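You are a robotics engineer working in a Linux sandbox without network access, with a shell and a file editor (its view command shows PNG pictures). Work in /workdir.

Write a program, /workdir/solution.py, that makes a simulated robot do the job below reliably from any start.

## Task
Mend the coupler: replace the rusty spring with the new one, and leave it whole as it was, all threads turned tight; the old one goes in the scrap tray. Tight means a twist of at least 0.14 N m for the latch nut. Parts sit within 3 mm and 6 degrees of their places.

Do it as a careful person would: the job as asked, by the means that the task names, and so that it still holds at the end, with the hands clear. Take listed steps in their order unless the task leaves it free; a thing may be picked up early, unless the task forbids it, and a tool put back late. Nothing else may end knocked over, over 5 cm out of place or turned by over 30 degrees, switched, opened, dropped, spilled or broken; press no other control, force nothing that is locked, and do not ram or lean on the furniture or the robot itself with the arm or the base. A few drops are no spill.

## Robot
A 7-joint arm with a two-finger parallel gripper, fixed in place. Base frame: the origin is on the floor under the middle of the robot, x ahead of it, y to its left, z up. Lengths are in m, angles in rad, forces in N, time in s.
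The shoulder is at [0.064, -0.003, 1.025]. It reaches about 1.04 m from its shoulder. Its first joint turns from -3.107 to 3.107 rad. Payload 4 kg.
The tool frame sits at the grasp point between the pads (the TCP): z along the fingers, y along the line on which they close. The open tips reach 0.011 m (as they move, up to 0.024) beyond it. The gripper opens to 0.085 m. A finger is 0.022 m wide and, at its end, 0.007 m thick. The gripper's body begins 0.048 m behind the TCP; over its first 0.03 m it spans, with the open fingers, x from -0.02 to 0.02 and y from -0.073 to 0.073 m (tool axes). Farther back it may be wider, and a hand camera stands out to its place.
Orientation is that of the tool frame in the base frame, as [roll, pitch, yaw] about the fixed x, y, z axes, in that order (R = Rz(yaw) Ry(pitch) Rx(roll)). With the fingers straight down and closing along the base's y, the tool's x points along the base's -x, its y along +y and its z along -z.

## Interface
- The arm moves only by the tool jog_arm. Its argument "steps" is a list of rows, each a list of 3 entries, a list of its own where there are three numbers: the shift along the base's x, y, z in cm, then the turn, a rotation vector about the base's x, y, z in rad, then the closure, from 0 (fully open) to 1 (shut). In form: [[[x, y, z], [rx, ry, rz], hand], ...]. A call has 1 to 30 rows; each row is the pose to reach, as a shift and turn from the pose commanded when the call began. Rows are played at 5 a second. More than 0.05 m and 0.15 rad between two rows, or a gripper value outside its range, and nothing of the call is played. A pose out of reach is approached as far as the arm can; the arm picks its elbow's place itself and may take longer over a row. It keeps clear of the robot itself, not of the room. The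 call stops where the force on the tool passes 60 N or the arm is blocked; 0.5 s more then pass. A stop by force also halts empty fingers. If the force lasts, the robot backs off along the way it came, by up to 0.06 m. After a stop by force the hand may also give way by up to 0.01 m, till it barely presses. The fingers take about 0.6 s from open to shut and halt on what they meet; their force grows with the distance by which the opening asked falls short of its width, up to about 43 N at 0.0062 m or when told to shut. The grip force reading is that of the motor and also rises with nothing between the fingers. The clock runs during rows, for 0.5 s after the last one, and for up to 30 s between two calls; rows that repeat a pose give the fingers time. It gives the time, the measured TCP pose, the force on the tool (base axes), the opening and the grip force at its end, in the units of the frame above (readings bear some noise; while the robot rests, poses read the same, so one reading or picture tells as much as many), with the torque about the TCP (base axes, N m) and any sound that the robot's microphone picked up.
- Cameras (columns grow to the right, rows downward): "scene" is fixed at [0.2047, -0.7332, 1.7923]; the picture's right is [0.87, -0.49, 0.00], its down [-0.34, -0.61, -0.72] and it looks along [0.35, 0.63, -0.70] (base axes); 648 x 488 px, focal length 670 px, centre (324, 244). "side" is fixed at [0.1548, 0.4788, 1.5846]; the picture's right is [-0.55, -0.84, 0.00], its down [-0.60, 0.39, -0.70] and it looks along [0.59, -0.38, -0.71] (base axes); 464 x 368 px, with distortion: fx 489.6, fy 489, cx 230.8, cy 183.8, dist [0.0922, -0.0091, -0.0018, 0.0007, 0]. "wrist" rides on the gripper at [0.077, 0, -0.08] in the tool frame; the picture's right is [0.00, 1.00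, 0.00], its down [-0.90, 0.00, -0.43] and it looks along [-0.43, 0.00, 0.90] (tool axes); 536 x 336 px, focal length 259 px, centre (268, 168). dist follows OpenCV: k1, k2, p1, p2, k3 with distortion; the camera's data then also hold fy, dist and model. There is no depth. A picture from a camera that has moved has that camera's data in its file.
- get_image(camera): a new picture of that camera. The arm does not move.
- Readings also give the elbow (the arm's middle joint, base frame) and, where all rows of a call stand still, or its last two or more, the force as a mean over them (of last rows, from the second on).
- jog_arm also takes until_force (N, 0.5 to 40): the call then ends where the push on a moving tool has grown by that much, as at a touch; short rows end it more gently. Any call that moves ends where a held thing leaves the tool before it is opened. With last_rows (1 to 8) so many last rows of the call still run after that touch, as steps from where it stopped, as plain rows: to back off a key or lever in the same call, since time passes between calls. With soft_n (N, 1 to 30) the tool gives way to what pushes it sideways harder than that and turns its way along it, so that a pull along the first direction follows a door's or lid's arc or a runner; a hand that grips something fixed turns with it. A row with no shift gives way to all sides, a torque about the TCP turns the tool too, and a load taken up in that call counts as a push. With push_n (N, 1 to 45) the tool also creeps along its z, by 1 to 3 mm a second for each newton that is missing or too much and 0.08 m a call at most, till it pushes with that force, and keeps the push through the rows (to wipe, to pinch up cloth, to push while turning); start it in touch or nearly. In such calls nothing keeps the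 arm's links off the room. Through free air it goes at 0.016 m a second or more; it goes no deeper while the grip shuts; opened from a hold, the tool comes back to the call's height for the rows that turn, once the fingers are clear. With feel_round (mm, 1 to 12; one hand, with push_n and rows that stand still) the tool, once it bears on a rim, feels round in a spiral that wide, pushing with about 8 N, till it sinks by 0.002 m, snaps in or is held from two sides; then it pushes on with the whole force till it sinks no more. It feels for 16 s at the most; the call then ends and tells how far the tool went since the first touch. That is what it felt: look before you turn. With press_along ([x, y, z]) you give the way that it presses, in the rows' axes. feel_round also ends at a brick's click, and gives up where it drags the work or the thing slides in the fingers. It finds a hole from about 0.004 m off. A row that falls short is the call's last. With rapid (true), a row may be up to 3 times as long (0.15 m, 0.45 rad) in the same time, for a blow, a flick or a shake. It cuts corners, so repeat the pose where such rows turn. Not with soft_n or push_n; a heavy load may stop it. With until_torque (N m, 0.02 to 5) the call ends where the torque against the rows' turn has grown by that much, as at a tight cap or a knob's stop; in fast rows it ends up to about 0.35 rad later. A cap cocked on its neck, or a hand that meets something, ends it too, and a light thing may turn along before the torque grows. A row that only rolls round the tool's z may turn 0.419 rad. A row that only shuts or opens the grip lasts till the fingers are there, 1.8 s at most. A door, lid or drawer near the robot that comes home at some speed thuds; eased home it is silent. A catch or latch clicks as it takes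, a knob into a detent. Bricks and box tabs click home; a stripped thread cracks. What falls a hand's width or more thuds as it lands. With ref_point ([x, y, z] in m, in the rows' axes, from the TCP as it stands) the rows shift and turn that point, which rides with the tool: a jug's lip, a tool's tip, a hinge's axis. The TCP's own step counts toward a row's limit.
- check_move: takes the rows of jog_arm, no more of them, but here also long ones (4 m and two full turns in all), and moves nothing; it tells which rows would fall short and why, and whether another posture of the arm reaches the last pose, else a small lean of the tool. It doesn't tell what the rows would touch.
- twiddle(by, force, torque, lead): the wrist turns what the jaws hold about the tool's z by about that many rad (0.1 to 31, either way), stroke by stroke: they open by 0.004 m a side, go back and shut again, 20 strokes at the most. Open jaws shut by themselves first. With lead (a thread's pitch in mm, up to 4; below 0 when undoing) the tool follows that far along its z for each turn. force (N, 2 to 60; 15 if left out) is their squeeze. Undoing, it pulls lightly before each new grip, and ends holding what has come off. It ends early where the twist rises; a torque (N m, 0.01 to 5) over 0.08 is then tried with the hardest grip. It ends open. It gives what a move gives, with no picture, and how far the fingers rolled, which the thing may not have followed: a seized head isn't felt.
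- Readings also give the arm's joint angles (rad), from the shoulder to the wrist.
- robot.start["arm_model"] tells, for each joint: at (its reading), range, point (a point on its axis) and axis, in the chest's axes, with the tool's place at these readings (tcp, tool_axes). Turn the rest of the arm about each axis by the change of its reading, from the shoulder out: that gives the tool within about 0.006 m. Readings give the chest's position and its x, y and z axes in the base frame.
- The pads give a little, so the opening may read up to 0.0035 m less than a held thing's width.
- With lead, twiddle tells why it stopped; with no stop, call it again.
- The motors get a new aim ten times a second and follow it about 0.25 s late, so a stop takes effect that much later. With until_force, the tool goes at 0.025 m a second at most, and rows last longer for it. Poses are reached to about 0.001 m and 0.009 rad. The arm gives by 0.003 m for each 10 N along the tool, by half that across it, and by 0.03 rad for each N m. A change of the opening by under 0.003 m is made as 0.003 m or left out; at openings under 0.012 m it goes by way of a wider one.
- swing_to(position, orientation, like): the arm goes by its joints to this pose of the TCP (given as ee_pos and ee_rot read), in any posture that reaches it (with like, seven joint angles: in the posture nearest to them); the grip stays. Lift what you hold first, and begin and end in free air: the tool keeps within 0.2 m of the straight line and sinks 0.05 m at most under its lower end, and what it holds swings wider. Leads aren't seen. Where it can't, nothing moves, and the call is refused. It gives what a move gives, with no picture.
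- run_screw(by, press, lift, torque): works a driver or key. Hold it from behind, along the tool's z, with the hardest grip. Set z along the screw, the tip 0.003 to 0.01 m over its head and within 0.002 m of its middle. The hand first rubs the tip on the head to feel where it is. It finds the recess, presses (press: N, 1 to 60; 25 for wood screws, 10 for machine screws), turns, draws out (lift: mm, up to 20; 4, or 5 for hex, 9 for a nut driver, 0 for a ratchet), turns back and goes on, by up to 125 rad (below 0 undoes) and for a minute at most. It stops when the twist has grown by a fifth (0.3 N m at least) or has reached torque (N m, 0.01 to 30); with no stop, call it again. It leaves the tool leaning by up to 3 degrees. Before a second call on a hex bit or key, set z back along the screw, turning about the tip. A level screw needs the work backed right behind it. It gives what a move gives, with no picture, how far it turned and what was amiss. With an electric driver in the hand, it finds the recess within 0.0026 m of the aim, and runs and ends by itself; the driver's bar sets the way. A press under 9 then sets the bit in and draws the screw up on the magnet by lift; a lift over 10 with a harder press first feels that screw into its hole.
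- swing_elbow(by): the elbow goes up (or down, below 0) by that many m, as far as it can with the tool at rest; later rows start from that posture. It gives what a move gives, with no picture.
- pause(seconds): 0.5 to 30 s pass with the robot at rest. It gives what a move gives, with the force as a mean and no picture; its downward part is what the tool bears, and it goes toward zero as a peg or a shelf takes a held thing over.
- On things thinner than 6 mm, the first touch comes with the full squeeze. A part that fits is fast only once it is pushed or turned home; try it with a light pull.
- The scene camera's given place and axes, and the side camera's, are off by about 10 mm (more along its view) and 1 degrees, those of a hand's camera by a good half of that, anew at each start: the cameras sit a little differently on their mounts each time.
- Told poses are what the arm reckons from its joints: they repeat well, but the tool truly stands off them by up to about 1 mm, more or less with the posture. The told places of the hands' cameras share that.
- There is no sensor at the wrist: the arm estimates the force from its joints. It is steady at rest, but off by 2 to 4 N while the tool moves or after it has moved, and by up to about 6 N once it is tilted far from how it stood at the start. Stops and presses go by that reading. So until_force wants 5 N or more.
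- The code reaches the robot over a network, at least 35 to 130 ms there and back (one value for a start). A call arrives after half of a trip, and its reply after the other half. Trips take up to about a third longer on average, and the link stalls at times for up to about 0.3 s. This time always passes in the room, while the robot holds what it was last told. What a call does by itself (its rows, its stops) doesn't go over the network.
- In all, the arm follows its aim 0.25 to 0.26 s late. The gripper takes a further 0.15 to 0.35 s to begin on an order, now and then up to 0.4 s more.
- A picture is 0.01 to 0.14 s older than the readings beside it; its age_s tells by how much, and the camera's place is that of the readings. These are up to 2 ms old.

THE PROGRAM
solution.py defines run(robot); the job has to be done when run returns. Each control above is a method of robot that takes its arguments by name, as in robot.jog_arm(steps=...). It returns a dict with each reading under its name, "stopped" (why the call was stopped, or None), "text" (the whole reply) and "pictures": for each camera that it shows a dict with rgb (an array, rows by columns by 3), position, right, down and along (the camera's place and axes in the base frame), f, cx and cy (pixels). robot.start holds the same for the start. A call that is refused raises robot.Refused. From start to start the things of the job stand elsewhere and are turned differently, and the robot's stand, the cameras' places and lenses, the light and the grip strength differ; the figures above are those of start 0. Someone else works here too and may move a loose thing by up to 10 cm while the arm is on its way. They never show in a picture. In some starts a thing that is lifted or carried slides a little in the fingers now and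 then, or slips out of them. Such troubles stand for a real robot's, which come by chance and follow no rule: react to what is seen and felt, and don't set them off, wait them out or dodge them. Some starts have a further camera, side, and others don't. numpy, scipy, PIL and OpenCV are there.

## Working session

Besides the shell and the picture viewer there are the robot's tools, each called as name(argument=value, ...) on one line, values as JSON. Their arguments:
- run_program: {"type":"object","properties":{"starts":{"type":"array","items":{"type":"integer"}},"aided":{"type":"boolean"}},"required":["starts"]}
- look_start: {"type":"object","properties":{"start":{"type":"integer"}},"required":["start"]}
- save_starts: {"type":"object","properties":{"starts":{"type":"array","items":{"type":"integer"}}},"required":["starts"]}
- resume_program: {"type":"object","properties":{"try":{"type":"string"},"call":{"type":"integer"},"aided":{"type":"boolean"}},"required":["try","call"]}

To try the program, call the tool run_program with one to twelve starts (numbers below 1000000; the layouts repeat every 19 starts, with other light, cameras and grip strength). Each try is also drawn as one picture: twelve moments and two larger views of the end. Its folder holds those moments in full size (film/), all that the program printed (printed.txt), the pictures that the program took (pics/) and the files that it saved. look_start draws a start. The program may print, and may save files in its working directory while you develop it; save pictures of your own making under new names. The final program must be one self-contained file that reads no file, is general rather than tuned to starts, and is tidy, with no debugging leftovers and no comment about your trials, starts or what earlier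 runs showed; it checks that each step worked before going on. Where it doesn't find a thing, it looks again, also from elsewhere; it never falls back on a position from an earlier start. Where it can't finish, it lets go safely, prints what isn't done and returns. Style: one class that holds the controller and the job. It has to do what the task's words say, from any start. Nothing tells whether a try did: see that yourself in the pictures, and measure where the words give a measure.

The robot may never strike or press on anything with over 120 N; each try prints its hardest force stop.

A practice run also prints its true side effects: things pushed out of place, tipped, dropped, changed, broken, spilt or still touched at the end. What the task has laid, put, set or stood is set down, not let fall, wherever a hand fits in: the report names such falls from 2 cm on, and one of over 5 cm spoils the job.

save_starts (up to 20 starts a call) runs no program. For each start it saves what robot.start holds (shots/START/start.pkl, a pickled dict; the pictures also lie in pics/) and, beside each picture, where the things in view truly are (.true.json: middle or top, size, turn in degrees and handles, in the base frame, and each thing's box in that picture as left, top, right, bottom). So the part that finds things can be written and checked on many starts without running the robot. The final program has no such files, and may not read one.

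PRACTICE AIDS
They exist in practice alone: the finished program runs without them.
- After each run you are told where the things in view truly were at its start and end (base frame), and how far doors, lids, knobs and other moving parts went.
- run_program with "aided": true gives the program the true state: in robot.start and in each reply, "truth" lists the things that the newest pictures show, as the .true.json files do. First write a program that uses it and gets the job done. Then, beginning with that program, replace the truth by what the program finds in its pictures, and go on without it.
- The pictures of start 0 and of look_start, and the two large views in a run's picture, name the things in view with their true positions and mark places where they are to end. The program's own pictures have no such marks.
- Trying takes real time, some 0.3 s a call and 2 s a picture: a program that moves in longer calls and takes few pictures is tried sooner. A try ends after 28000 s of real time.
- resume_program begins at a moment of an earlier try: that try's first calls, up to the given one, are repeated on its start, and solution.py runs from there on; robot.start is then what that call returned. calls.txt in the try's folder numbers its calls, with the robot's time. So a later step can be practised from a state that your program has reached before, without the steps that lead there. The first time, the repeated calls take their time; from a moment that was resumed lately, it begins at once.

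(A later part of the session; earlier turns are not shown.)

```bash
cd /workdir && cat src/c_job.py
```

```text
class CouplerRepair:
    """The arm's controller and the job.

    RuntimeError gives the job up. InterruptedError means that a step went amiss in a way that a fresh
    attempt at it can mend, as when a part leaves the fingers.
    """

    def __init__(self, robot):
        self.robot = robot
        self.note(robot.start)
        self.aim = self.tool
        self.opening = FULL_OPENING
        first = robot.start["pictures"].get("wrist") or self.picture("wrist")
        self.camera_in_tool = np.linalg.inv(self.tool) @ make_view(first, np.ones(3)).pose
        self.gains = None
        self.mount = np.zeros(6)
        self.bench_z = BENCH_Z
        self.stud = None
        self.chart = None
        self.tray = None
        self.stack = ["old spring", "clamp", "washer", "nut"]
        self.places = {}
        self.held = None
        self.hold = None
        self.tilt = 0.0

    # ------------------------------------------------------------ the job
    def run(self):
        steps = [("find the coupler", self.find_coupler),
                 ("take the nut off", self.remove_nut),
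                 ("take the clamp and washer off", self.remove_clamp),
                 ("put the rusty spring in the scrap tray", self.scrap_old_spring),
                 ("fit the new spring", self.fit_spring),
                 ("fit the clamp and washer", self.fit_clamp),
                 ("fit the nut", self.fit_nut),
                 ("tighten the nut", self.tighten_nut),
                 ("check the finished latch", self.inspect)]
        for done, (_, step) in enumerate(steps):
            try:
                self.persist(step)
            except (RuntimeError, self.robot.Refused) as trouble:
                self.let_go()
                print(f"Stopped because {trouble}. Not done: " + "; ".join(name for name, _ in steps[done:]) + ".")
                return
        print("The coupler is mended and the rusty spring is in the scrap tray.")

    def persist(self, step, attempts=5):
        for _ in range(attempts):
            try:
                return step()
            except InterruptedError as trouble:
                reason = str(trouble)
                print(f"Trying again, since {reason}.")
                self.let_go()
        raise RuntimeError(reason)

    def find_coupler(self):
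        self.grip(FULL_OPENING)
        self.move(shifted(self.aim, UP * max(0.0, self.bench_z + 0.36 - self.aim[2, 3])))
        for guess in self.coupler_guesses():
            wide = self.overview(guess, 0.05)
            found = filter(None, (find_stack(wide, at(place, self.seat_z("clamp")), 0.05) for place in coupler_candidates(wide, self.bench_z)[:2]))
            stack = next(found, None)
            if stack:
                break
        else:
            raise RuntimeError("the coupler was not found")
        near = self.overview(stack.pose[:3, 3], 0.16)
        self.measure_stud(stack.pose)
        for view in (wide, near):
            view.pose = nudge(view.told, self.mount)
            view.hidden = shade(view, finger_solids(view.tool, view.opening))
        self.chart_bench([wide, near])
        clamp = upright(np.zeros(3), yaw_of(self.stud))
        tool = grip_pose("clamp", clamp, yaw_of(self.stud))
        self.places["clamp"] = self.parking_pose("clamp", [(tool, [])]) @ np.linalg.inv(tool) @ clamp
        self.tray = find_tray(wide, self.bench_z) or find_tray(near, self.bench_z)
        springs = self.sight(wide, "new spring") + self.sight(near, "new spring")
        if springs:
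            self.places["new spring"] = springs[0]

    def coupler_guesses(self):
        """Where the fixed cameras see the coupler, then places all round the arm."""
        for camera in self.robot.start["pictures"]:
            if camera != "wrist":
                picture = self.picture(camera)
                yield from coupler_candidates(make_view(picture, colour_gains(picture)), self.bench_z)[:1]
        for angle in (0.0, 0.7, 1.4, -0.7, -1.4):
            yield SHOULDER + 0.62 * heading(angle)

    def measure_stud(self, stack):
        """Calibrate the hand camera on the latch from two heights, then feel the top of the stud."""
        views, edges = [], []
        for height in (93 * MM, 28 * MM):
            self.move(within_reach(tool_pose(at(stack[:3, 3], self.bench_z + STUD_TOP + height), yaw_of(stack))), settle=True)
            views.append(self.look())
            found = find_stack(views[-1], at(stack[:3, 3], self.seat_z("clamp")), 0.05)
            if not found:
                raise InterruptedError("the latch was not seen from close by")
            edges.append(found.edges)
            self.mount, stack, misfit = calibrate(views, edges, found.pose, 2 * MM if len(views) == 1 else 20 * MM)
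        if misfit > 1.0:
            raise InterruptedError("the views of the latch disagree")
        top = stack[:3, 3] - UP * PARTS["clamp"].seat + UP * tip_reach(0)
        self.move(tool_pose(top + UP * 12 * MM, yaw_of(stack)))
        self.grip(0)
        self.move(tool_pose(top + UP * 5 * MM, yaw_of(stack)))
        if not self.feel_down(16 * MM):
            raise InterruptedError("the stud was not felt where it was seen")
        self.bench_z = self.tool[2, 3] - tip_reach(0) - STUD_TOP
        self.move(tool_pose(top + UP * 12 * MM, yaw_of(stack)))
        self.mount, stack, _ = calibrate(views, edges, upright(at(stack[:3, 3], self.seat_z("clamp")), yaw_of(stack)), 0.2 * MM)
        self.stud = upright(at(stack[:3, 3], self.bench_z + STUD_TOP), yaw_of(stack))

    def remove_nut(self):
        self.grip(PARTS["nut"].opening)
        self.travel(shifted(grip_pose("nut", self.seated("nut"), yaw_of(self.stud) + math.pi / 6), UP * 1.3 * MM))
        for _ in range(7):
            stop = self.twiddle(by=-31, lead=-PITCH_MM)
            if "come off" in stop:
                break
        else:
            raise RuntimeError("the nut did not come off")
        self.regrip_nut()

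    def regrip_nut(self):
        azimuth = azimuth_and_lean(self.tool)[0]
        self.feel_down(10 * MM)
        self.grip(PARTS["nut"].opening)
        self.move(raised(self.aim, self.seat_z("nut") + 2 * MM + tip_reach(PARTS["nut"].width)))
        self.take_hold("nut", upright(at(self.tool[:3, 3], self.stud[2, 3] + THREAD_START), azimuth))
        self.lift_off()
        self.put_aside()

    def remove_clamp(self):
        self.take_from_stud("clamp")
        self.put_aside()

    def scrap_old_spring(self):
        self.take_from_stud("old spring")
        self.set_down(self.scrap_place())

    def fit_spring(self):
        self.fetch("new spring")
        self.put_on_stud()

    def fit_clamp(self):
        self.fetch("clamp")
        self.put_on_stud()

    def fit_nut(self):
        self.fetch("nut")
        self.put_on_stud()

    def tighten_nut(self):
        self.travel(shifted(grip_pose("nut", self.places["nut"], yaw_of(self.stud)), UP * 3 * MM))
        for _ in range(6):
            stop = self.twiddle(by=31, lead=PITCH_MM, torque=TIGHT_TORQUE)
            if "torque" in stop:
                break
        else:
            raise RuntimeError("the nut did not come tight")
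        self.rise()

    def inspect(self):
        self.travel(within_reach(tool_pose(self.stud[:3, 3] + UP * 40 * MM, yaw_of(self.stud))))
        self.grip(FULL_OPENING)
        stack = find_stack(self.look(), self.seated("clamp")[:3, 3], 0.04)
        self.move(within_reach(tool_pose(self.stud[:3, 3] + UP * 0.13, yaw_of(self.stud))))
        if not stack:
            raise RuntimeError("the latch does not look as it did")

    # ------------------------------------------------------------ handling parts
    def seat_z(self, part):
        return self.bench_z + STUD_TOP + PARTS[part].seat

    def seated(self, part):
        return shifted(self.stud, UP * PARTS[part].seat)

    def take_hold(self, part, pose):
        """Shut the fingers on a part that rests at this pose."""
        opening = self.opening
        self.grip(0)
        if self.reading["gripper_width"] < 10 * MM:
            self.grip(opening)
            raise InterruptedError(f"the fingers missed the {part}")
        self.held = part
        self.hold = np.linalg.inv(self.tool) @ pose
        self.hold[1, 3] -= middle(part, self.hold)[1]
        self.tilt = tilt_of(self.tool)

    def take_from_stud(self, part):
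        self.grip(PARTS[part].opening)
        self.travel(grip_pose(part, self.seated(part), yaw_of(self.stud)))
        self.take_hold(part, self.seated(part))
        self.lift_off()

    def lift_off(self):
        self.move(raised(self.aim, self.travel_z()), step=8 * MM)
        self.look()

    def fetch(self, part):
        """Take a loose part so that it can go on the stud, first turning it over or bringing it nearer where need be."""
        for _ in range(6):
            pose = self.examine(part)
            self.pick(part, pose, self.plan_grip(part, pose))
            if right_way_up(part, pose) and self.stud_pose() is not None:
                return
            self.put_aside()
        raise RuntimeError(f"the {part} could not be stood upright")

    def examine(self, part):
        """Find a loose part and return its pose as seen from just above it."""
        self.grip(PARTS[part].opening + 10 * MM)
        pose = self.locate(part)
        for _ in range(4):
            goal = self.plan_grip(part, pose)
            top = carry(pose, solid(part))[:, 2].max()
            self.travel(within_reach(raised(goal, top + 38 * MM)), direct=True)
            seen = self.sight(self.look(), part, pose)
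            steady = seen and apart(middle(part, seen[0]), middle(part, pose)) < 5 * MM
            pose = seen[0] if seen else self.locate(part)
            self.places[part] = pose
            if steady:
                return pose
        raise InterruptedError(f"the {part} could not be pinned down")

    def pick(self, part, pose, goal):
        """Come down round a loose part with the fingers open, and shut them."""
        self.opening = opening_for(part, pose, goal)
        self.travel(within_reach(shifted(goal, UP * 25 * MM)), direct=True)
        self.move(goal, step=5 * MM, until_force=6)
        if self.tool[2, 3] > goal[2, 3] + 4 * MM:
            raise InterruptedError(f"the fingers met something on the way to the {part}")
        self.take_hold(part, pose)
        self.look()

    def grip_azimuths(self, part, pose):
        """Where the camera may point so that the fingers close on the part's flanks."""
        if not standing(pose):
            azimuth = math.atan2(pose[1, 2], pose[0, 2])
            return [azimuth, azimuth + math.pi]
        if part == "clamp":
            return [yaw_of(pose)]
        return [bearing(pose[:3, 3]), *(yaw_of(self.stud) + np.arange(24) * math.pi / 12)]

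    def plan_grip(self, part, pose):
        """A grip with room for the hand: one that turns a fallen part, or else one on its flanks, or else any that gets it out."""
        def room(tool):
            return min(self.gap(tool, opening_for(part, pose, tool)), 8 * MM) if reachable(tool, UP * 5 * MM) else -math.inf

        def worth(tool):
            twist = abs(wrap(azimuth_and_lean(tool)[0] - yaw_of(self.stud)))
            side = abs((middle(part, pose) - tool[:3, 3]) @ tool[:3, 0])
            return room(tool) - 0.4 * side - MM * (twist / 2 + 2 * (abs(tilt_of(tool)) > 0.01) + 4 * abs(tilt_of(tool)))

        flanks = self.grip_azimuths(part, pose)
        tilts = (0.0, 0.1, -0.1, 0.2, -0.2, 0.3, -0.3, 0.45, -0.45, 0.6, 0.8)
        turning = [tool for tool in turning_grips(part, pose, flanks) if self.gap(tool, PARTS[part].opening, part) > 0]
        straight = (grip_pose(part, pose, azimuth, tilt) for azimuth in flanks for tilt in tilts)
        cramped = (grip_pose(part, pose, azimuth, tilt, side * MM) for azimuth in yaw_of(self.stud) + np.arange(16) * math.pi / 8
                   for tilt in tilts for side in (0, 4, -4, 7, -7))
        for grips, needed in ((turning, 5 * MM), (straight, 3 * MM), (cramped, 0.0)):
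            best = max(grips, key=worth, default=None)
            if best is not None and room(best) > needed:
                return best
        raise RuntimeError(f"the hand has no room to take the {part}")

    def put_aside(self):
        """Put the held part on bare bench top: turned toward upright if the grip allows, and with room for any further turn."""
        part, hold = self.held, self.hold
        tilt = righting_tilt(part, hold, self.tilt)
        fallen = not right_way_up(part, tilted(tool_pose(np.zeros(3), 0.0), tilt) @ hold)
        options = []
        for azimuth in yaw_of(self.stud) + (np.arange(16) * math.pi / 8 if fallen or abs(tilt) > 0.15 else np.zeros(1)):
            tool = placing_pose(part, hold, np.zeros(3), azimuth, tilt)
            regrips = turning_grips(part, tool @ hold, (azimuth, azimuth + math.pi)) if fallen else []
            options.append((tool, regrips))
        self.set_down(self.parking_pose(part, options))

    def set_down(self, goal):
        """Lower the held part till it bears, with the tool near this pose, and let go."""
        part = self.held
        self.travel(within_reach(shifted(goal, UP * (SLIDE + 4 * MM))))
        self.look()
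        if not self.feel_down(2 * SLIDE + 10 * MM, step=3 * MM):
            raise InterruptedError(f"nothing bore the {part}")
        self.release()
        self.rise()

    def release(self):
        part, self.held = self.held, None
        self.places[part] = self.tool @ self.hold
        self.grip(min(self.reading["gripper_width"] + 12 * MM, FULL_OPENING))

    def stud_pose(self):
        """The tool pose that stands the held part on top of the stud, or None where the grip does not allow that."""
        tool = tilted(tool_pose(np.zeros(3), yaw_of(self.stud)), self.tilt)
        tool = shifted(tool, self.stud[:3, 3] - (tool @ self.hold)[:3, 3])
        if abs(self.tilt) < 0.04:
            return tool
        seated = shifted(tool, UP * PARTS[self.held].seat)
        fits = self.held == "new spring" and abs(self.tilt) < 0.32 and reachable(seated) and self.gap(seated, PARTS[self.held].opening) > 2 * MM
        return tool if fits else None

    def put_on_stud(self):
        """Thread the held part over the stud, feeling round where it lands on the top, and lower it to its seat."""
        part = self.held
        goal = self.stud_pose()
        self.travel(raised(goal, self.travel_z()), settle=True)
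        view = self.look()
        doubt = SLIDE
        if part == "nut":
            goal = shifted(goal, UP * self.measure_slide(view))
            doubt = 0.0
        rings = [radius * MM * heading(yaw_of(self.stud) + angle) for radius in (2.2, 4.2) for angle in np.array([1, 4, 0, 3, 2, 5]) * math.pi / 3]
        for offset in [np.zeros(3)] + rings:
            self.move(shifted(goal, offset + UP * (3 * MM + doubt)))
            if not self.feel_down(9 * MM + 2 * doubt, 8):
                break
            goal, doubt = raised(goal, self.tool[2, 3] + MM), 0.0
< truncated lines 324-338 >
...he fingertips."""
        view.hidden[:] = 0
        fits = [fit_outline(view, [(self.held, 0)], view.tool @ shifted(self.hold, UP * slide), [0.5 * MM, 0.5 * MM, 4 * MM, 0.01, 0.03, 0.01])
                for slide in np.linspace(-SLIDE, SLIDE, 5)]
        pose, share, _ = max(fits, key=lambda fit: fit[1])
        return (np.linalg.inv(view.tool) @ pose)[2, 3] - self.hold[2, 3] if share > 0.5 else 0.0

    def let_go(self):
        """Put down whatever is held and take the hand up."""
        try:
            if self.held:
                self.rise()
                self.put_aside()
        except (InterruptedError, RuntimeError, self.robot.Refused):
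            self.held = None
        self.grip(min(self.reading["gripper_width"] + 12 * MM, FULL_OPENING))
        self.rise()

    # ------------------------------------------------------------ looking
    def picture(self, camera):
        return self.robot.get_image(camera=camera)["pictures"][camera]

    def look(self):
        picture = self.picture("wrist")
        if self.stud is None:
            self.gains = colour_gains(picture)
        view = make_view(picture, self.gains)
        view.tool, view.opening = self.tool, self.reading["gripper_width"]
        view.told = self.tool @ self.camera_in_tool
        view.pose = nudge(view.told, self.mount)
        view.hidden = shade(view, finger_solids(view.tool, view.opening))
        return view

    def overview(self, place, back):
        """Look straight down from high up, with the TCP so much nearer to the shoulder than the place."""
        position = at(place - back * heading(bearing(place)), self.bench_z + 0.35)
        self.move(within_reach(tool_pose(position, bearing(place), outward_lean(place, 0.44))), settle=True)
        return self.look()

    def sight(self, view, part):
        """The pose at which a view most likely shows the loose part, and a score up to about 1."""
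        covers = [shade(view, [carry(self.stud, box_corners(*box.T)) for box in boxes]) for boxes in (COUPLER, COUPLER[1:], COUPLER[3:])]
        scale = pixels_per_metre(view, on_level(view, view.lens[:2, 2], self.bench_z + 0.02))
        layers, likely = cues(view, part, covers[0], scale)
        others = [middle(other, pose) for other, pose in self.places.items() if other != part] + [self.stud[:3, 3]]
        found = []
        for pixel in peaks(likely, 6 * MM * scale, 0.05):
            place = self.support(view, pixel, covers)
            if place is not None and len(found) < 14 and apart(others, place).min() > 12 * MM:
                pose, score = match(view, layers, part, resting_poses(part, place), 10 * MM)
                found.append((score * (apart(others, middle(part, pose)).min() > 12 * MM), pose))
        score, pose = max(found, key=lambda item: item[0], default=(0.0, None))
        return pose, score

    def support(self, view, pixel, covers):
        """The point on the surface under a part that shows at this pixel, or None where none can rest."""
        on_coupler, on_body, on_wall = (cover[pixel[1], pixel[0]] for cover in covers)
        for (start, end, half, level), hidden in zip(LEDGES, (False, False, on_body)):
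            place = on_level(view, pixel, self.stud[2, 3] + level + 9 * MM) - 9 * MM * UP
            x, y, _ = carry(np.linalg.inv(self.stud), place)
            if start < x < end and abs(y) < half and not hidden:
                return place
        place = on_level(view, pixel, self.bench_z + 10 * MM) - 10 * MM * UP
        if on_body or apart(place, self.stud[:3, 3]) > 0.45 or self.charted(self.chart.depth, place[None])[0] > 4 * MM:
            return None
        trays = plan_view(view, np.maximum(tint(view, "blue"), tint(view, "red")), place, 0.04, 4 * MM)[0]
        return place + UP * TRAY_FLOOR * (trays.mean() > 0.3)

    def locate(self, part):
        """Look for a loose part where it was last seen, then from higher up all round."""
        expected = self.places.get(part)
        if expected is not None:
            self.travel(within_reach(tool_pose(at(middle(part, expected), self.travel_z()), azimuth_and_lean(self.plan_grip(part, expected))[0])), settle=True)
            seen = self.sight(self.look(), part, expected)
            if seen:
                return seen[0]
        self.rise()
        for along in (0.0, -0.2, 0.2):
            seen = self.sight(self.overview(carry(self.stud, [along, 0, 0]), 0.1), part, expected)
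            if seen:
                return seen[0]
        raise RuntimeError(f"the {part} was not found")

    # ------------------------------------------------------------ room
    def chart_bench(self, views):
        """Chart the bare bench top, and how far each place lies within something tall."""
        centre, half, pixel = at(self.stud[:3, 3], self.bench_z), 0.6, 4 * MM
        seen = 0
        for view in views:
            plan, points = plan_view(view, np.dstack([tint(view, name) for name in ("bench", "blue", "red")] + [view.hidden == 0]), centre, half, pixel)
            seen = np.maximum(seen, plan)
        local = carry(np.linalg.inv(self.stud), points)
        coupler = (np.abs(local[..., 0] - 0.02) < 0.16) & (np.abs(local[..., 1]) < 0.075)
        low = opened(seen[..., :3].max(2) > 0.5, 5) | coupler
        nearest_seen = distance_transform_edt(~opened(seen[..., 3] > 0.99, 5), return_indices=True)[1]
        tall = opened(~low, 13)[tuple(nearest_seen)]
        depth = distance_transform_edt(tall) - distance_transform_edt(~tall)
        self.chart = SimpleNamespace(points=points, pixel=pixel, room=distance_transform_edt(seen[..., 0] > 0.5) * pixel, depth=depth * pixel)

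    def charted(self, layer, points):
        cells = np.moveaxis(points - self.chart.points[0, 0], -1, 0)[1::-1] / self.chart.pixel
        return map_coordinates(layer, cells, order=1, mode="nearest")

    def gap(self, tool, opening, wanted=None, shifts=(0.0, 0.0, 0.0)):
        """The hand's least distance from the coupler and from tall things, which are taken to slope like the leaflet.

        Where the `wanted` part is named, low things and the other parts count too. With rows of
        `shifts` there is one distance for each shift of the tool.
        """
        shifts = np.asarray(shifts)[..., None, :]
        wrist = wrist_of(tool) + shifts
        forearm = wrist + np.array([[0.15], [0.3], [0.45]]) * (SHOULDER + 0.25 * UP - wrist) - 0.07 * UP
        points = np.concatenate([carry(tool, hand_points(opening)) + shifts, forearm], -2)
        local = carry(np.linalg.inv(self.stud), points)
        gaps = []
        stacked = [solid(part) + UP * PARTS[part].seat for part in self.stack]
        for low, high in [*COUPLER, *((corners.min(0), corners.max(0)) for corners in stacked)]:
            if np.any(local[..., 2] < high[2] + (20 * MM if high[2] > -50 * MM else 0)):
                beyond = np.maximum(low - local, local - high)
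                gaps.append(np.linalg.norm(np.maximum(beyond, 0), axis=-1) + np.minimum(beyond.max(-1), 0))
        rise = points[..., 2] - self.bench_z
        gaps.append(np.maximum(0.46 * rise - 0.89 * self.charted(self.chart.depth, points), rise - 0.27))
        if wanted:
            beside = np.maximum(self.charted(self.chart.room, points) - 4 * MM, rise - 28 * MM)
            gaps.append(np.where(apart(points, tool[:3, 3] + shifts) < 45 * MM, 1.0, beside))
            gaps += [np.linalg.norm(points - middle(part, pose), axis=-1) - PARTS[part].width for part, pose in self.places.items() if part != wanted]
        return np.min([gap.min(-1) for gap in gaps], 0)

    def parking_pose(self, part, options):
        """A roomy tool pose on bare bench top near the stud.

        Each option is a tool pose for a part at the origin, and the grips of which one has to have room there later.
        """
        every = 2 if len(options) == 1 else 5
        points, room = self.chart.points[::every, ::every].reshape(-1, 3), self.chart.room[::every, ::every].ravel()
        for other, pose in self.places.items():
            if other != part:
                room = np.minimum(room, apart(points, pose[:3, 3]) - 0.04)
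        spare, away = room - PARTS[part].opening / 2 - 12 * MM, apart(points, self.stud[:3, 3])
        free = (spare > 0) & (away < 0.32)
        points, merit = points[free], 0.4 * np.minimum(spare[free], 15 * MM) - 0.04 * away[free]
        merit -= 6 * MM * ~reachable(tool_pose(UP * 0.16, 0.0), points)

        def gaps(tool):
            near = reachable(tool, points + UP * 5 * MM)
            found = np.full(len(points), -1.0)
            found[near] = self.gap(tool, PARTS[part].opening + 10 * MM, part, points[near])
            return found

        best = (-math.inf, None)
        for tool, regrips in options:
            gap = np.minimum(gaps(tool), np.max([gaps(regrip) for regrip in regrips], 0) if regrips else math.inf)
            worth = np.minimum(gap, 15 * MM) + merit - MM * abs(wrap(azimuth_and_lean(tool)[0] - yaw_of(self.stud))) / 2
            for k in np.flatnonzero(gap > MM):
                best = max(best, (worth[k], shifted(tool, points[k])), key=lambda item: item[0])
        if best[1] is None:
            raise RuntimeError(f"there is no room to put the {part} down")
        return best[1]

    def scrap_place(self):
        """A tool pose that stands the held spring in the scrap tray, as seen from right above it."""
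        for _ in range(3):
            self.travel(within_reach(tool_pose(at(self.tray.pose[:3, 3] - 0.06 * heading(yaw_of(self.stud)), self.travel_z()), yaw_of(self.stud))), settle=True)
            tray = find_tray(self.look(), self.bench_z)
            if tray:
                self.tray = tray
                break
        options = []
        for x, y, _ in box_corners((-1, 0, 1), (-1, 0, 1), (0,)):
            place = carry(self.tray.pose, [*(self.tray.half - 48 * MM) * (x, y), 0])
            options.append(within_reach(placing_pose(self.held, self.hold, place, yaw_of(self.stud), self.tilt)))
        return max(options, key=lambda tool: min(self.gap(tool, 35 * MM), 15 * MM) - 0.05 * np.linalg.norm(tool[:2, 2]) - 0.02 * apart(tool[:3, 3], self.tray.pose[:3, 3]))

    # ------------------------------------------------------------ the arm
    def note(self, reading):
        self.reading = reading
        self.tool = frame(reading["ee_pos"], Rotation.from_euler("xyz", reading["ee_rot"]).as_matrix())
        return reading["stopped"] or ""

    def jog(self, poses, **options):
        """Play these tool poses; returns why the call stopped, if it did."""
        closure = 1 - self.opening / FULL_OPENING
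        rows = [[(100 * (pose[:3, 3] - self.aim[:3, 3])).tolist(), turn_between(self.aim, pose).tolist(), closure] for pose in poses]
        stop = self.note(self.robot.jog_arm(steps=rows, **options))
        self.aim = poses[-1]
        if stop or np.linalg.norm(self.tool[:3, 3] - self.aim[:3, 3]) > 4 * MM:
            self.aim = self.tool
        elif not options:
            self.aim = frame(0.7 * self.aim[:3, 3] + 0.3 * self.tool[:3, 3], turn(0.3 * turn_between(self.aim, self.tool)) @ self.aim[:3, :3])
        if self.held and ("left the tool" in stop or self.reading["gripper_width"] < PARTS[self.held].width / 2):
            part, self.held = self.held, None
            self.places[part] = self.tool @ self.hold
            raise InterruptedError(f"the {part} slipped out of the fingers")
        return stop

    def path(self, goals, step):
        """Poses on straight lines through these goals, turning the way that the last joint allows."""
        poses, start = [], self.aim
        roll = self.reading["joint angles"][6]
        for goal in goals:
            (azimuth, lean), (azimuth_to, lean_to) = azimuth_and_lean(start), azimuth_and_lean(goal)
            shift, spin = goal[:3, 3] - start[:3, 3], wrap(azimuth_to - azimuth)
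            roll -= wrap(bearing(wrist_of(goal)) - bearing(wrist_of(start)))
            if abs(roll + spin) > 2.9 and abs(spin) > 0.3:
                spin = wrap(roll + spin) - roll
            roll += spin
            count = max(1, math.ceil(max(np.linalg.norm(shift) / step, (abs(spin) + np.linalg.norm(lean_to - lean)) / 0.14)))
            poses += [tool_pose(start[:3, 3] + shift * k, azimuth + spin * k, lean + (lean_to - lean) * k) for k in np.arange(1, count + 1) / count]
            poses += [goal] * (goal is not goals[-1])
            start = goal
        return poses

    def move(self, *goals, step=0.04, settle=False, **options):
        """Go through these poses; returns why it stopped, if it did."""
        poses = self.path(goals, step) + [goals[-1]] * settle
        for first in range(0, len(poses), 22):
            stop = self.jog(poses[first:first + 22], **options)
            if stop and options:
                return stop
            if stop or np.linalg.norm(self.tool[:3, 3] - poses[first:first + 22][-1][:3, 3]) > 15 * MM:
                raise InterruptedError(f"the arm was held up ({stop or 'out of reach'})")
        return ""

    def travel_z(self):
        """The TCP's height at which the fingers and what they hold pass over the stud."""
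        hang = np.linalg.norm(carry(self.hold, solid(self.held)) * (0.3, 0, 1), axis=1).max() + SLIDE + 4 * MM if self.held else 0.0
        return self.bench_z + STUD_TOP + max(hang, 40 * MM)

    def rise(self):
        if self.aim[2, 3] < self.travel_z() - 2 * MM:
            self.move(within_reach(raised(self.aim, self.travel_z())))

    def travel(self, goal, direct=False, settle=False):
        """Go up as far as the hand needs, across and down to a pose; with `direct`, a small change of pose is made at once."""
        goals = []
        if apart(goal[:3, 3], self.aim[:3, 3]) > (30 * MM if direct else 3 * MM) or np.linalg.norm(turn_between(self.aim, goal)) > 0.2:
            for z in self.travel_z() + np.arange(8) * 0.03:
                ends = [within_reach(raised(end, max(z, end[2, 3]))) for end in (self.aim, goal)]
                across = self.path(ends, 0.03)[len(self.path(ends[:1], 0.03)):]
                if min(self.gap(pose, self.opening) for pose in across) > 6 * MM:
                    break
            goals = [high for high, end in zip(ends, (self.aim, goal)) if high[2, 3] > end[2, 3] + 3 * MM]
        self.move(*goals, goal, settle=settle or direct)

    def feel_down(self, depth, force=5, step=2 * MM):
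        """Lower the tool gently; tells whether it met something."""
        return bool(self.move(shifted(self.aim, -UP * depth), step=step, until_force=force))

    def grip(self, opening):
        if opening != self.opening:
            self.opening = opening
            self.jog([self.aim])

    def twiddle(self, **options):
        stop = self.note(self.robot.twiddle(force=25, **options))
        self.aim, self.opening = self.tool, self.reading["gripper_width"]
        return stop


def run(robot):
    CouplerRepair(robot).run()
```

```bash
cd /workdir && sed -n 318,345p src/c_job.py; cat dev/wrap.py dev/x2.py dev/x3.py dev/t12.py dev/t16.py dev/lib.py dev/mont.py dev/build.sh dev/ev.py; ls runs; nproc; free -g
```

```text
        rings = [radius * MM * heading(yaw_of(self.stud) + angle) for radius in (2.2, 4.2) for angle in np.array([1, 4, 0, 3, 2, 5]) * math.pi / 3]
        for offset in [np.zeros(3)] + rings:
            self.move(shifted(goal, offset + UP * (3 * MM + doubt)))
            if not self.feel_down(9 * MM + 2 * doubt, 8):
                break
            goal, doubt = raised(goal, self.tool[2, 3] + MM), 0.0
            self.move(shifted(self.aim, UP * 4 * MM))
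        else:
            raise InterruptedError(f"the {part} did not go over the stud")
        rest = THREAD_START if part == "nut" else PARTS[part].seat
        for force in (6, 10):
            self.feel_down(self.tool[2, 3] - goal[2, 3] - rest + doubt + 8 * MM, force, 4 * MM)
            if self.tool[2, 3] < goal[2, 3] + rest + 2 * MM:
                break
        self.release()
        self.places[part] = shifted(self.stud, UP * rest)
        self.rise()
        self.look()

    def measure_slide(self, view):
        """How far the held part has slid toward the fingertips."""
        view.hidden[:] = 0
        fits = [fit_outline(view, [(self.held, 0)], view.tool @ shifted(self.hold, UP * slide), [0.5 * MM, 0.5 * MM, 4 * MM, 0.01, 0.03, 0.01])
                for slide in np.linspace(-SLIDE, SLIDE, 5)]
        pose, share, _ = max(fits, key=lambda fit: fit[1])
        return (np.linalg.inv(view.tool) @ pose)[2, 3] - self.hold[2, 3] if share > 0.5 else 0.0

    def let_go(self):


import pickle, json, inspect as _inspect, traceback, io, sys
np.set_printoptions(precision=1, suppress=True, linewidth=220)
LOG = open('log.txt', 'w')
def log(*a): print(*a, file=LOG, flush=True)
NAMES = {'nut': 'latch nut', 'clamp': 'ball clamp', 'washer': 'latch washer', 'old spring': 'rusty spring', 'new spring': 'new spring'}
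def callers():
    skip = {'note', 'jog', 'move', 'look', 'picture', 'callers', 'run', 'persist', '<module>', 'travel', '<genexpr>', '<listcomp>'}
    return [f.function for f in _inspect.stack(0) if f.filename == __file__ and f.function not in skip] if '__file__' in globals() else [f.function for f in _inspect.stack(0)[:9] if f.function not in skip]
class Dev(CouplerRepair):
    n = 0; T = None; held = None
    def truth(self, rep):
        if self.T is None: self.T = {}
        for t in rep.get('truth') or []:
            o = self.T.get(t['name']); self.T[t['name']] = t
            c = t.get('centre', t.get('top'))
            if o and c is not None and 'plug' not in t['name'] and t['name'] != NAMES.get(self.held) and np.linalg.norm(np.subtract(c, o.get('centre', o.get('top')))) > 0.004:
                log('      moved', t['name'], o.get('centre', o.get('top')), '->', c, t.get('yaw'), t.get('tilt'))
    def note(self, reading):
        stop = super().note(reading); self.truth(reading)
        snd = [l for l in reading['text'].split('\n') if 'sound' in l.lower() or 'hear' in l.lower()]
        a, l = azimuth_and_lean(self.tool)
        log('%6.1f' % reading['time_s'], '<'.join(callers()[:2]), self.tool[:3, 3] * 1000, 'az %.0f lean %.0f' % (math.degrees(a), math.degrees(np.linalg.norm(l))), 'F', reading['force'], 'w %.1f' % (reading['gripper_width'] * 1000), 'q %.1f %.1f %.1f %.1f' % tuple(reading['joint angles'][k] for k in (2, 4, 5, 6)), reading.get('fingers rolled', ''), stop[:50], *snd, *self.in_tool(reading))
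        return stop
    def in_tool(self, rep):
        t = self.held and {x['name']: x for x in rep.get('truth') or []}.get(NAMES[self.held])
        return ['IN', carry(np.linalg.inv(self.tool), t['centre']) * 1000, t['tilt']] if t else []
    def picture(self, camera):
        rep = self.robot.get_image(camera=camera); self.truth(rep); self.rep = rep
        return rep['pictures'][camera]
    def look(self):
        v = super().look(); p = dict(self.rep['pictures']['wrist'])
        p.update(told=v.told, ee_pos=v.tool[:3, 3], ee_rot=Rotation.from_matrix(v.tool[:3, :3]).as_euler('xyz'), w=v.opening, truth=self.rep.get('truth'), gains=self.gains, mount=self.mount, held=self.held, hold=self.hold, stud=self.stud, bench_z=self.bench_z)
        name = '%03d_%s' % (self.n, (callers() or ['x'])[0]); self.n += 1
        pickle.dump(p, open(name + '.pkl', 'wb'))
        t = self.held and {x['name']: x for x in self.rep.get('truth') or []}.get(NAMES[self.held])
        if t: log('      pic', name, self.held, 'true in tool', carry(np.linalg.inv(v.tool), t['centre']) * 1000, 'yaw %.0f tilt' % math.degrees(wrap(math.radians(t['yaw']) - azimuth_and_lean(v.tool)[0])), t['tilt'], 'hold', carry(self.hold, UP * PARTS[self.held].height / 2) * 1000)
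        else: log('      pic', name)
        return v
    def persist(self, step, *a, **k):
        log('==', step.__name__)
        r = super().persist(step, *a, **k)
        if step.__name__ == 'find_coupler':
            log('   stud', self.stud[:3, 3] * 1000, math.degrees(yaw_of(self.stud)), 'mount', self.mount * 1000, 'true', self.T.get('latch nut'))
            pickle.dump(dict(chart=self.chart, stud=self.stud, tray=self.tray, places=self.places, bench_z=self.bench_z, mount=self.mount, gains=self.gains, camera_in_tool=self.camera_in_tool), open('state.pk', 'wb'))
        return r
    def let_go(self):
        log('!!', sys.exc_info()[1]); super().let_go()


def run(robot):
    try: Dev(robot).run()
    except Exception: log(traceback.format_exc()); raise


def resumed(robot, src):
    j = Dev(robot); st = pickle.load(open('/workdir/runs/%s/state.pk' % src, 'rb')); j.__dict__.update(st)
    if 'camera_in_tool' not in st:
        import glob
        V = []
        for f in sorted(glob.glob('/workdir/runs/%s/*_measure_stud.pkl' % src))[-2:]:
            p = pickle.load(open(f, 'rb')); v = make_view(p, p['gains']); v.tool = frame(p['ee_pos'], Rotation.from_euler('xyz', p['ee_rot']).as_matrix())
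        j.camera_in_tool = np.linalg.inv(v.tool) @ v.pose
    j.opening = 0.0 if robot.start['finger_force'] > 5 else robot.start['gripper_width']
    return j
def guarded(f):
    def run(robot):
        try: f(robot)
        except Exception: log(traceback.format_exc()); print(traceback.format_exc()[-300:])
    return run
def study(j, name, tag=''):
    """Pictures of a part from several sides, placed by the truth."""
    j.grip(FULL_OPENING); j.rise(); j.overview(j.stud[:3, 3], 0.05); log('   truth', j.T[name])
    c = np.array(j.T[name]['centre'])
    for k, z in ((0, .05), (1, .04), (-1, .04)):
        j.travel(within_reach(tool_pose(at(c, j.stud[2, 3] + z), yaw_of(j.stud) + k * math.pi / 2)), settle=True); j.look()
    log('   truth', j.T[name], carry(np.linalg.inv(j.stud), j.T[name]['centre']) * 1000)
@guarded
def run(robot):
    j = Dev(robot); j.persist(j.find_coupler); P = 'new spring'
    rng = np.random.default_rng(int(abs(j.stud[0, 3]) * 1e6))
    def cycle():
        j.fetch(P); j.travel(raised(j.stud_pose(), j.travel_z()), settle=True); j.look(); j.put_aside()
    def drop():
        j.fetch(P)
        a = j.stud[:3, 3] + (carry(j.stud, [rng.uniform(-.2, .1), 0, 0]) - j.stud[:3, 3])
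        k = np.flatnonzero(((j.chart.room > 0.025) & (apart(j.chart.points, j.stud[:3, 3]) < 0.15) & (j.chart.depth < -0.04)).ravel())
        p = j.chart.points.reshape(-1, 3)[rng.choice(k)]
        j.travel(within_reach(tool_pose(at(p, j.travel_z()), yaw_of(j.stud), [0.05, 0.05, 0]))); log('DROP'); j.release(); j.jog([j.aim] * 8)
        log('   truth', j.T[P], carry(np.linalg.inv(j.stud), j.T[P]['centre']) * 1000)
    try:
        for k in range(5): j.persist(cycle)
        j.persist(drop); j.persist(cycle)
        print('ok', j.T[P]['tilt'])
    except RuntimeError as e:
        log('GAVE UP', e); print('gave up', e); j.let_go(); study(j, P)
def true_pose(j, part):
    t = j.T[NAMES[part]]; c = np.array(t['centre']); S = PARTS[part]
    R = turn(UP * math.radians(t['yaw']))
    if 45 < t['tilt'] < 135: R = R @ turn([0, math.pi / 2, 0])
    return frame(c - R @ ((-9.5 * MM if part == 'clamp' else 0), 0, S.height / 2), R)
def shots(j, part):
    j.grip(FULL_OPENING)
    for x in (0.07, -0.02, -0.10):
        j.travel(within_reach(tool_pose(carry(j.stud, [x, 0, 0.04]), yaw_of(j.stud))), settle=True); j.look()
    t = j.T[NAMES[part]]; log('   TRUTH', part, carry(np.linalg.inv(j.stud), t['centre']) * 1000, t)
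    if abs(carry(np.linalg.inv(j.stud), t['centre'])[1]) > 0.04: j.overview(j.stud[:3, 3], 0.05); j.travel(within_reach(tool_pose(at(j.T[NAMES[part]]['centre'], j.travel_z()), yaw_of(j.stud))), settle=True); j.look()
def drop(j, x, y, tilt, z=0.04):
    part = j.held
    j.travel(within_reach(tilted(tool_pose(carry(j.stud, [x * MM, y * MM, z]), yaw_of(j.stud)), tilt)), settle=True); log('DROP', part, x, y, tilt); j.release(); j.jog([j.aim] * 6); shots(j, part)
def regain(j, part):
    pose = true_pose(j, part); loc = carry(np.linalg.inv(j.stud), middle(part, pose)) * 1000
    if loc[0] < -28 and loc[0] > -90 and abs(loc[1]) < 28 and loc[2] > -75:
        log('CUP'); j.grip(0.027 if part == 'nut' else 0.026); g = tool_pose(at(middle(part, pose), j.stud[2, 3] - 0.005), yaw_of(j.stud) + (0 if part == 'nut' else 0))
        j.travel(g); j.feel_down(0.04, 6); log('   tips at', (j.tool[2, 3] - tip_reach(j.opening) - j.stud[2, 3]) * 1000); j.take_hold(part, pose); j.rise(); return
    fl = j.grip_azimuths; tg = globals()['turning_grips']
    if part == 'nut' or not standing(pose): j.grip_azimuths = lambda *a: []
    try: g = j.plan_grip(part, pose)
    finally: del j.grip_azimuths
    log('PLAN az %.0f tilt %.2f side %.0f room %.1f' % (math.degrees(wrap(azimuth_and_lean(g)[0] - yaw_of(j.stud))), tilt_of(g), (middle(part, pose) - g[:3, 3]) @ g[:3, 0] * 1000, j.gap(g, opening_for(part, pose, g)) * 1000))
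    j.grip(0.05); j.travel(within_reach(raised(g, middle(part, pose)[2] + 0.05)), direct=True); j.look()
    j.pick(part, pose, g); j.rise()
@guarded
def run(robot):
    j = Dev(robot); j.persist(j.find_coupler)
    j.grip_azimuths = j.grip_azimuths; del j.grip_azimuths
    _pg = j.plan_grip
    def plan(part, pose):
        j.__dict__.setdefault('grip_azimuths', lambda *a: CouplerRepair.grip_azimuths(j, *a)); return _pg(part, pose)
    j.plan_grip = plan
    rng = np.random.default_rng(int(abs(j.stud[0, 3]) * 1e4)); U = rng.uniform
    side = -1 if map_coordinates(j.chart.depth, ((carry(j.stud, [0, .2, 0]) - j.chart.points[0, 0])[1::-1] / j.chart.pixel)[:, None])[0] > 0 else 1
    def attempt(f):
        try: f()
        except (InterruptedError, RuntimeError) as e: log('FAILED', e); j.let_go()
    spots = [(U(0, 60), side * 85, U(.8, 1.)), (U(70, 110), U(-10, 10), U(.8, 1.)), (U(55, 75), U(-8, 8), U(.3, .6)), (U(0, 60), side * 85, U(.2, .6)), (U(30, 60), U(-10, 10), U(-.6, -.3)), (-56, 0, 0.2)]
    def nut():
        if 'nut' in j.stack: pa = j.put_aside; j.put_aside = lambda: None; j.remove_nut(); j.put_aside = pa; j.stack.pop()
        elif 'done' in spots: return
        else: shots(j, 'nut'); regain(j, 'nut')
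        while spots:
            drop(j, *spots.pop(0)); regain(j, 'nut')
        spots.append('done')
        j.tilt = 0; j.hold = np.linalg.inv(j.tool) @ upright(j.tool[:3, 3] - UP * 0.026); j.put_aside()
    def clamp():
        j.take_from_stud('clamp'); j.stack[1:] = []
        drop(j, U(50, 90), 0 if rng.random() < .5 else side * 95, U(0, .25)); shots(j, 'washer')
    def washer():
        regain(j, 'washer'); drop(j, U(30, 60), U(-5, 5), 0.2); regain(j, 'washer'); drop(j, U(-60, -20), side * 90, 0.1)
    def clamp2():
        regain(j, 'clamp'); j.put_aside()
    def old():
        j.take_from_stud('old spring'); j.stack[:] = []; drop(j, U(25, 50), U(-8, 8), U(0, .3), 0.056); regain(j, 'old spring'); drop(j, U(60, 120), side * 95, 0.2)
    def new():
        j.fetch('new spring'); drop(j, U(25, 70), U(-8, 8), U(0, .3), 0.056); regain(j, 'new spring'); drop(j, -56, 0, 0.1, 0.056); regain(j, 'new spring')
    for f in (nut, clamp, washer, clamp2, old, nut, new): log('=====', f.__name__); attempt(f)
exec(open('/workdir/dev/lib.py').read()); exec(open('/workdir/src/c_job.py').read())
import time
def offline(s):
    j=CouplerRepair.__new__(CouplerRepair); j.__dict__.update(pickle.load(open(f'runs/{s}/state.pk','rb')))
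    V=[load(f, j.mount) for f in sorted(glob.glob(f'runs/{s}/00*_overview.pkl'))[:2]]
    j.chart_bench(V); j.places.pop('clamp', None); return j
if __name__=='__main__':
  ims=[]
  for s in (38,39,42,44):
    j=offline(f'009_start{s}')
    ims.append(np.dstack([(j.chart.depth>0)*200,(j.chart.room>0)*160,0*j.chart.room]).astype(np.uint8))
    def sd(goal): j.goal=goal
    j.set_down=sd
    sp=j.places['new spring']; t0=time.time(); g=j.plan_grip('new spring',sp); j.held='new spring'; j.hold=np.linalg.inv(g)@sp; j.tilt=tilt_of(g)
    print(s,'grip az %.0f tilt %.2f gap %.0f'%(np.degrees(wrap(azimuth_and_lean(g)[0]-yaw_of(j.stud))),tilt_of(g),j.gap(g,.032)*1000), j.stud_pose() is not None, '%.1fs'%(time.time()-t0))
    for part,rot,z in (('new spring',math.pi/2,.0088),('nut',math.pi/2,.0095),('nut',math.pi,.014)):
        pose=frame(at(sp[:3,3],.744+z),turn([0,rot,0])); j.places.pop('new spring',None)
        for k in range(5):
            t0=time.time(); j.held=part; g=j.plan_grip(part,pose); j.hold=np.linalg.inv(g)@pose; j.tilt=tilt_of(g)
            if right_way_up(part,pose) and j.stud_pose() is not None: break
            try: j.put_aside()
            except RuntimeError as e: print(e); break
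            pose=j.goal@j.hold
            print('  ',part,'pick tilt %.2f -> %.2f'%(j.tilt,tilt_of(j.goal)),carry(np.linalg.inv(j.stud),middle(part,pose))*1000,'az %.0f up %.2f'%(np.degrees(wrap(azimuth_and_lean(j.goal)[0]-yaw_of(j.stud))),pose[2,2]),'%.1fs'%(time.time()-t0))
            z=pose[:3,2]; zz=np.sign(z[2])*UP if abs(z[2])>.7 else at(z,0)/np.linalg.norm(z[:2]); pose=frame(pose[:3,3],turn(swing(z,zz))@pose[:3,:3]); pose=shifted(pose,UP*(j.bench_z-lowest(part,pose)))
        print('  --')
  mont(ims,cols=4)
exec(open('/workdir/dev/t12.py').read().split("if __name__")[0])
NAMES = {'nut': 'latch nut', 'clamp': 'ball clamp', 'washer': 'latch washer', 'old spring': 'rusty spring', 'new spring': 'new spring'}
part=sys.argv[1]; ims=[]
def one(j,f,t,T):
    v=load(f)
    j.places={p:upright(np.array(T[n]['centre'])-UP*PARTS[p].height/2) for p,n in NAMES.items() if n in T and p!=part and (p,part)!=('washer','clamp')}
    t0=time.time(); pose,sc=j.sight(v,part); c=np.array(t['centre']); px=project(v,c); vis=8<px[0]<528 and 8<px[1]<328 and not v.hidden[int(px[1]),int(px[0])]
    err=apart(carry(pose,[-.0095*(part=='clamp'),0,PARTS[part].height/2]),c)*1000 if pose is not None else 999
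    tl=math.degrees(math.acos(np.clip(pose[2,2],-1,1))) if pose is not None else -1
    ob=math.degrees(math.atan2(apart(c,v.pose[:3,3]),v.pose[2,3]-c[2]))
    if pose is not None and (err>6 and sc>.3 or abs(tl-t['tilt'])>30 and err<8 or '-a' in sys.argv and err<8):
        im=draw(v,project(v,carry(pose,solid(part))),half=40,s=2); cv2.putText(im,f[7:24]+' %.2f'%sc,(0,12),0,.35,(0,255,0)); ims.append(im)
    return ('%.2f:%.0f%s@%.0f'%(sc,err,'' if abs(tl-t['tilt'])<30 else 'T',ob) if err<8 else 'x%.2f%s'%(sc,'(miss@%.0f)'%ob if vis else ''))
J={}
for s,p,t,pics,nxt in pickle.load(open('dev/cases.pkl','rb')):
    if p!=part: continue
    j=J.get(s) or J.setdefault(s,offline(f'012_start{s}')); j.stack=[]; T={}
    for x in pics+nxt: T.update(load(f'runs/012_start{s}/{x}.pkl').T)
    print(s,(carry(np.linalg.inv(j.stud),t['centre'])*1000).round(),t['tilt'],*[one(j,f'runs/012_start{s}/{x}.pkl',t,T) for x in pics+nxt])
if part=='new spring':
  for s in (38,44,58,59,60,62,65,68):
    j=offline(f'011_start{s}'); j.stack=[]; fs=sorted(glob.glob(f'runs/011_start{s}/*.pkl')); out=[]
    for f in fs[:2]+fs[4:6]+fs[9:11]+fs[-5:]:
        v=load(f)
        if 'new spring' in v.T and not v.raw['held']: out.append(one(j,f,v.T['new spring'],v.T))
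    print(s,*out)
if part in ('nut','clamp'):
  for r,ns in (('009_start39',(21,27)),('009_start42',(22,28)),('010_start38',(18,24))):
    j=offline(r.replace('010','009')); n=ns[part=='nut']; out=[]
    for k in (n,n+1,n+2):
        f=glob.glob(f'runs/{r}/{k:03d}*.pkl')[0]; v=load(f)
        if NAMES[part] in v.T and not v.raw['held']: out.append(one(j,f,v.T[NAMES[part]],v.T))
    print(r,*out)
if ims: mont(ims[:40],cols=10)
import os, glob, pickle, json, sys
sys.path.insert(0,'/workdir/dev')
for _f in sorted(glob.glob('/workdir/src/[ab]*.py')): exec(compile(open(_f).read(), _f, 'exec'))
from mont import mont
np.set_printoptions(precision=2, suppress=True, linewidth=200)
def load(f, mount=np.zeros(6), fingers=True):
    p = pickle.load(open(glob.glob(f)[0], 'rb')); g = glob.glob(os.path.dirname(glob.glob(f)[0]) + '/*_over*.pkl'); v = make_view(p, p['gains'] if 'gains' in p else colour_gains(pickle.load(open(g[0], 'rb')) if g and '006' in f else p)); v.raw = p; v.told = p.get('told', v.pose); v.pose = nudge(v.told, p.get('mount', mount) if not np.any(mount) else mount)
    v.tool = frame(p['ee_pos'], Rotation.from_euler('xyz', p['ee_rot']).as_matrix()); v.w = v.opening = p["w"]
    if fingers: v.hidden = shade(v, finger_solids(v.tool, v.w))
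    v.T = {t['name']: t for t in p.get('truth') or []}
    return v
def draw(v, pts=(), edges=None, c=None, half=60, s=3, mask=None):
    im = np.clip(v.rgb, 0, 255).astype(np.uint8)[:, :, ::-1].copy()
    if mask is not None: im[mask > 0] = im[mask > 0] * 0.6 + np.array([0, 60, 0])
    if c is None: c = np.mean(pts, 0)
    if half is None: x0 = y0 = 0
    else:
        x0, y0 = int(np.clip(c[0] - half, 0, im.shape[1] - 2 * half)), int(np.clip(c[1] - half, 0, im.shape[0] - 2 * half)); im = im[y0:y0 + 2 * half, x0:x0 + 2 * half]
    im = cv2.resize(im, None, fx=s, fy=s, interpolation=cv2.INTER_CUBIC)
    for P, col in ((pts, (0, 0, 255)), (edges.pixels if edges is not None else [], (0, 255, 0))):
        for q in P: cv2.circle(im, (int((q[0] - x0 + .5) * s), int((q[1] - y0 + .5) * s)), 1, col, -1)
    return im
import sys, cv2, numpy as np, pickle
def load(f):
    if f.endswith('.pkl'): return pickle.load(open(f,'rb'))['rgb'][:,:,::-1].copy()
    return cv2.imread(f)
def mont(files, out='/workdir/v/a.png', cols=2, s=1.0, crop=None):
    ims=[]
    for f in files:
        im=load(f) if isinstance(f,str) else f
        if crop: im=im[crop[1]:crop[3],crop[0]:crop[2]]
        ims.append(cv2.resize(im,None,fx=s,fy=s,interpolation=cv2.INTER_CUBIC if s>=1 else cv2.INTER_AREA))
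    h=max(i.shape[0] for i in ims); w=max(i.shape[1] for i in ims)
    ims=[cv2.copyMakeBorder(i,0,h-i.shape[0],0,w-i.shape[1],cv2.BORDER_CONSTANT) for i in ims]
    while len(ims)%cols: ims.append(np.zeros_like(ims[0]))
    cv2.imwrite(out,np.vstack([np.hstack(ims[i:i+cols]) for i in range(0,len(ims),cols)]))
if __name__=='__main__':
    cols=int(sys.argv[1]); s=float(sys.argv[2]); crop=None; fs=sys.argv[3:]
    if ',' in fs[0]: crop=[int(x) for x in fs[0].split(',')]; fs=fs[1:]
    mont(fs,cols=cols,s=s,crop=crop)
#!/bin/bash
# usage: build.sh [extra dev files]
cd /workdir; cat src/a_head.py src/b_vision.py src/c_job.py "$@" > solution.py; python3 -m pyflakes solution.py 2>/dev/null | head; python3 -c "import ast;ast.parse(open('solution.py').read())"; wc -l solution.py
import sys, re
# events in logs: the held part's place in the tool for each carry, slips, moves
for f in sys.argv[1:]:
    out = [f[5:]]; last = None
    for l in open(f + '/log.txt'):
        l = l.rstrip()
        m = re.search(r'IN \[\s*(\S+)\s+(\S+)\s+(\S+?)\s*\] (\S+)', l)
        if 'take_hold' in l: last = None; out.append('|')
        if m:
            v = [float(x) for x in m.groups()]
            if not last or max(abs(a - b) for a, b in zip(v[:3], last)) > 2.2: out.append('%.0f,%.0f' % (v[0], v[2]) + ('/%.0f°' % v[3] if v[3] > 1 else ''))
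            last = v
        elif l.startswith('!!') or 'GAVE' in l or 'Trace' in l or 'Error' in l: out.append('[' + l[3:45] + ']')
    print(*out)
002_start11
003_start11
004_start11
005_start11
006_start0
006_start1
006_start14
006_start4
006_start5
006_start7
007_start11
009_start38
009_start39
009_start42
009_start44
010_start38
011_start38
011_start44
011_start58
011_start59
011_start60
011_start62
011_start65
011_start68
012_start0
012_start59
012_start60
012_start65
2
               total        used        free      shared  buff/cache   available
Mem:               3           0           3           0           0           3
Swap:              0           0           0
```

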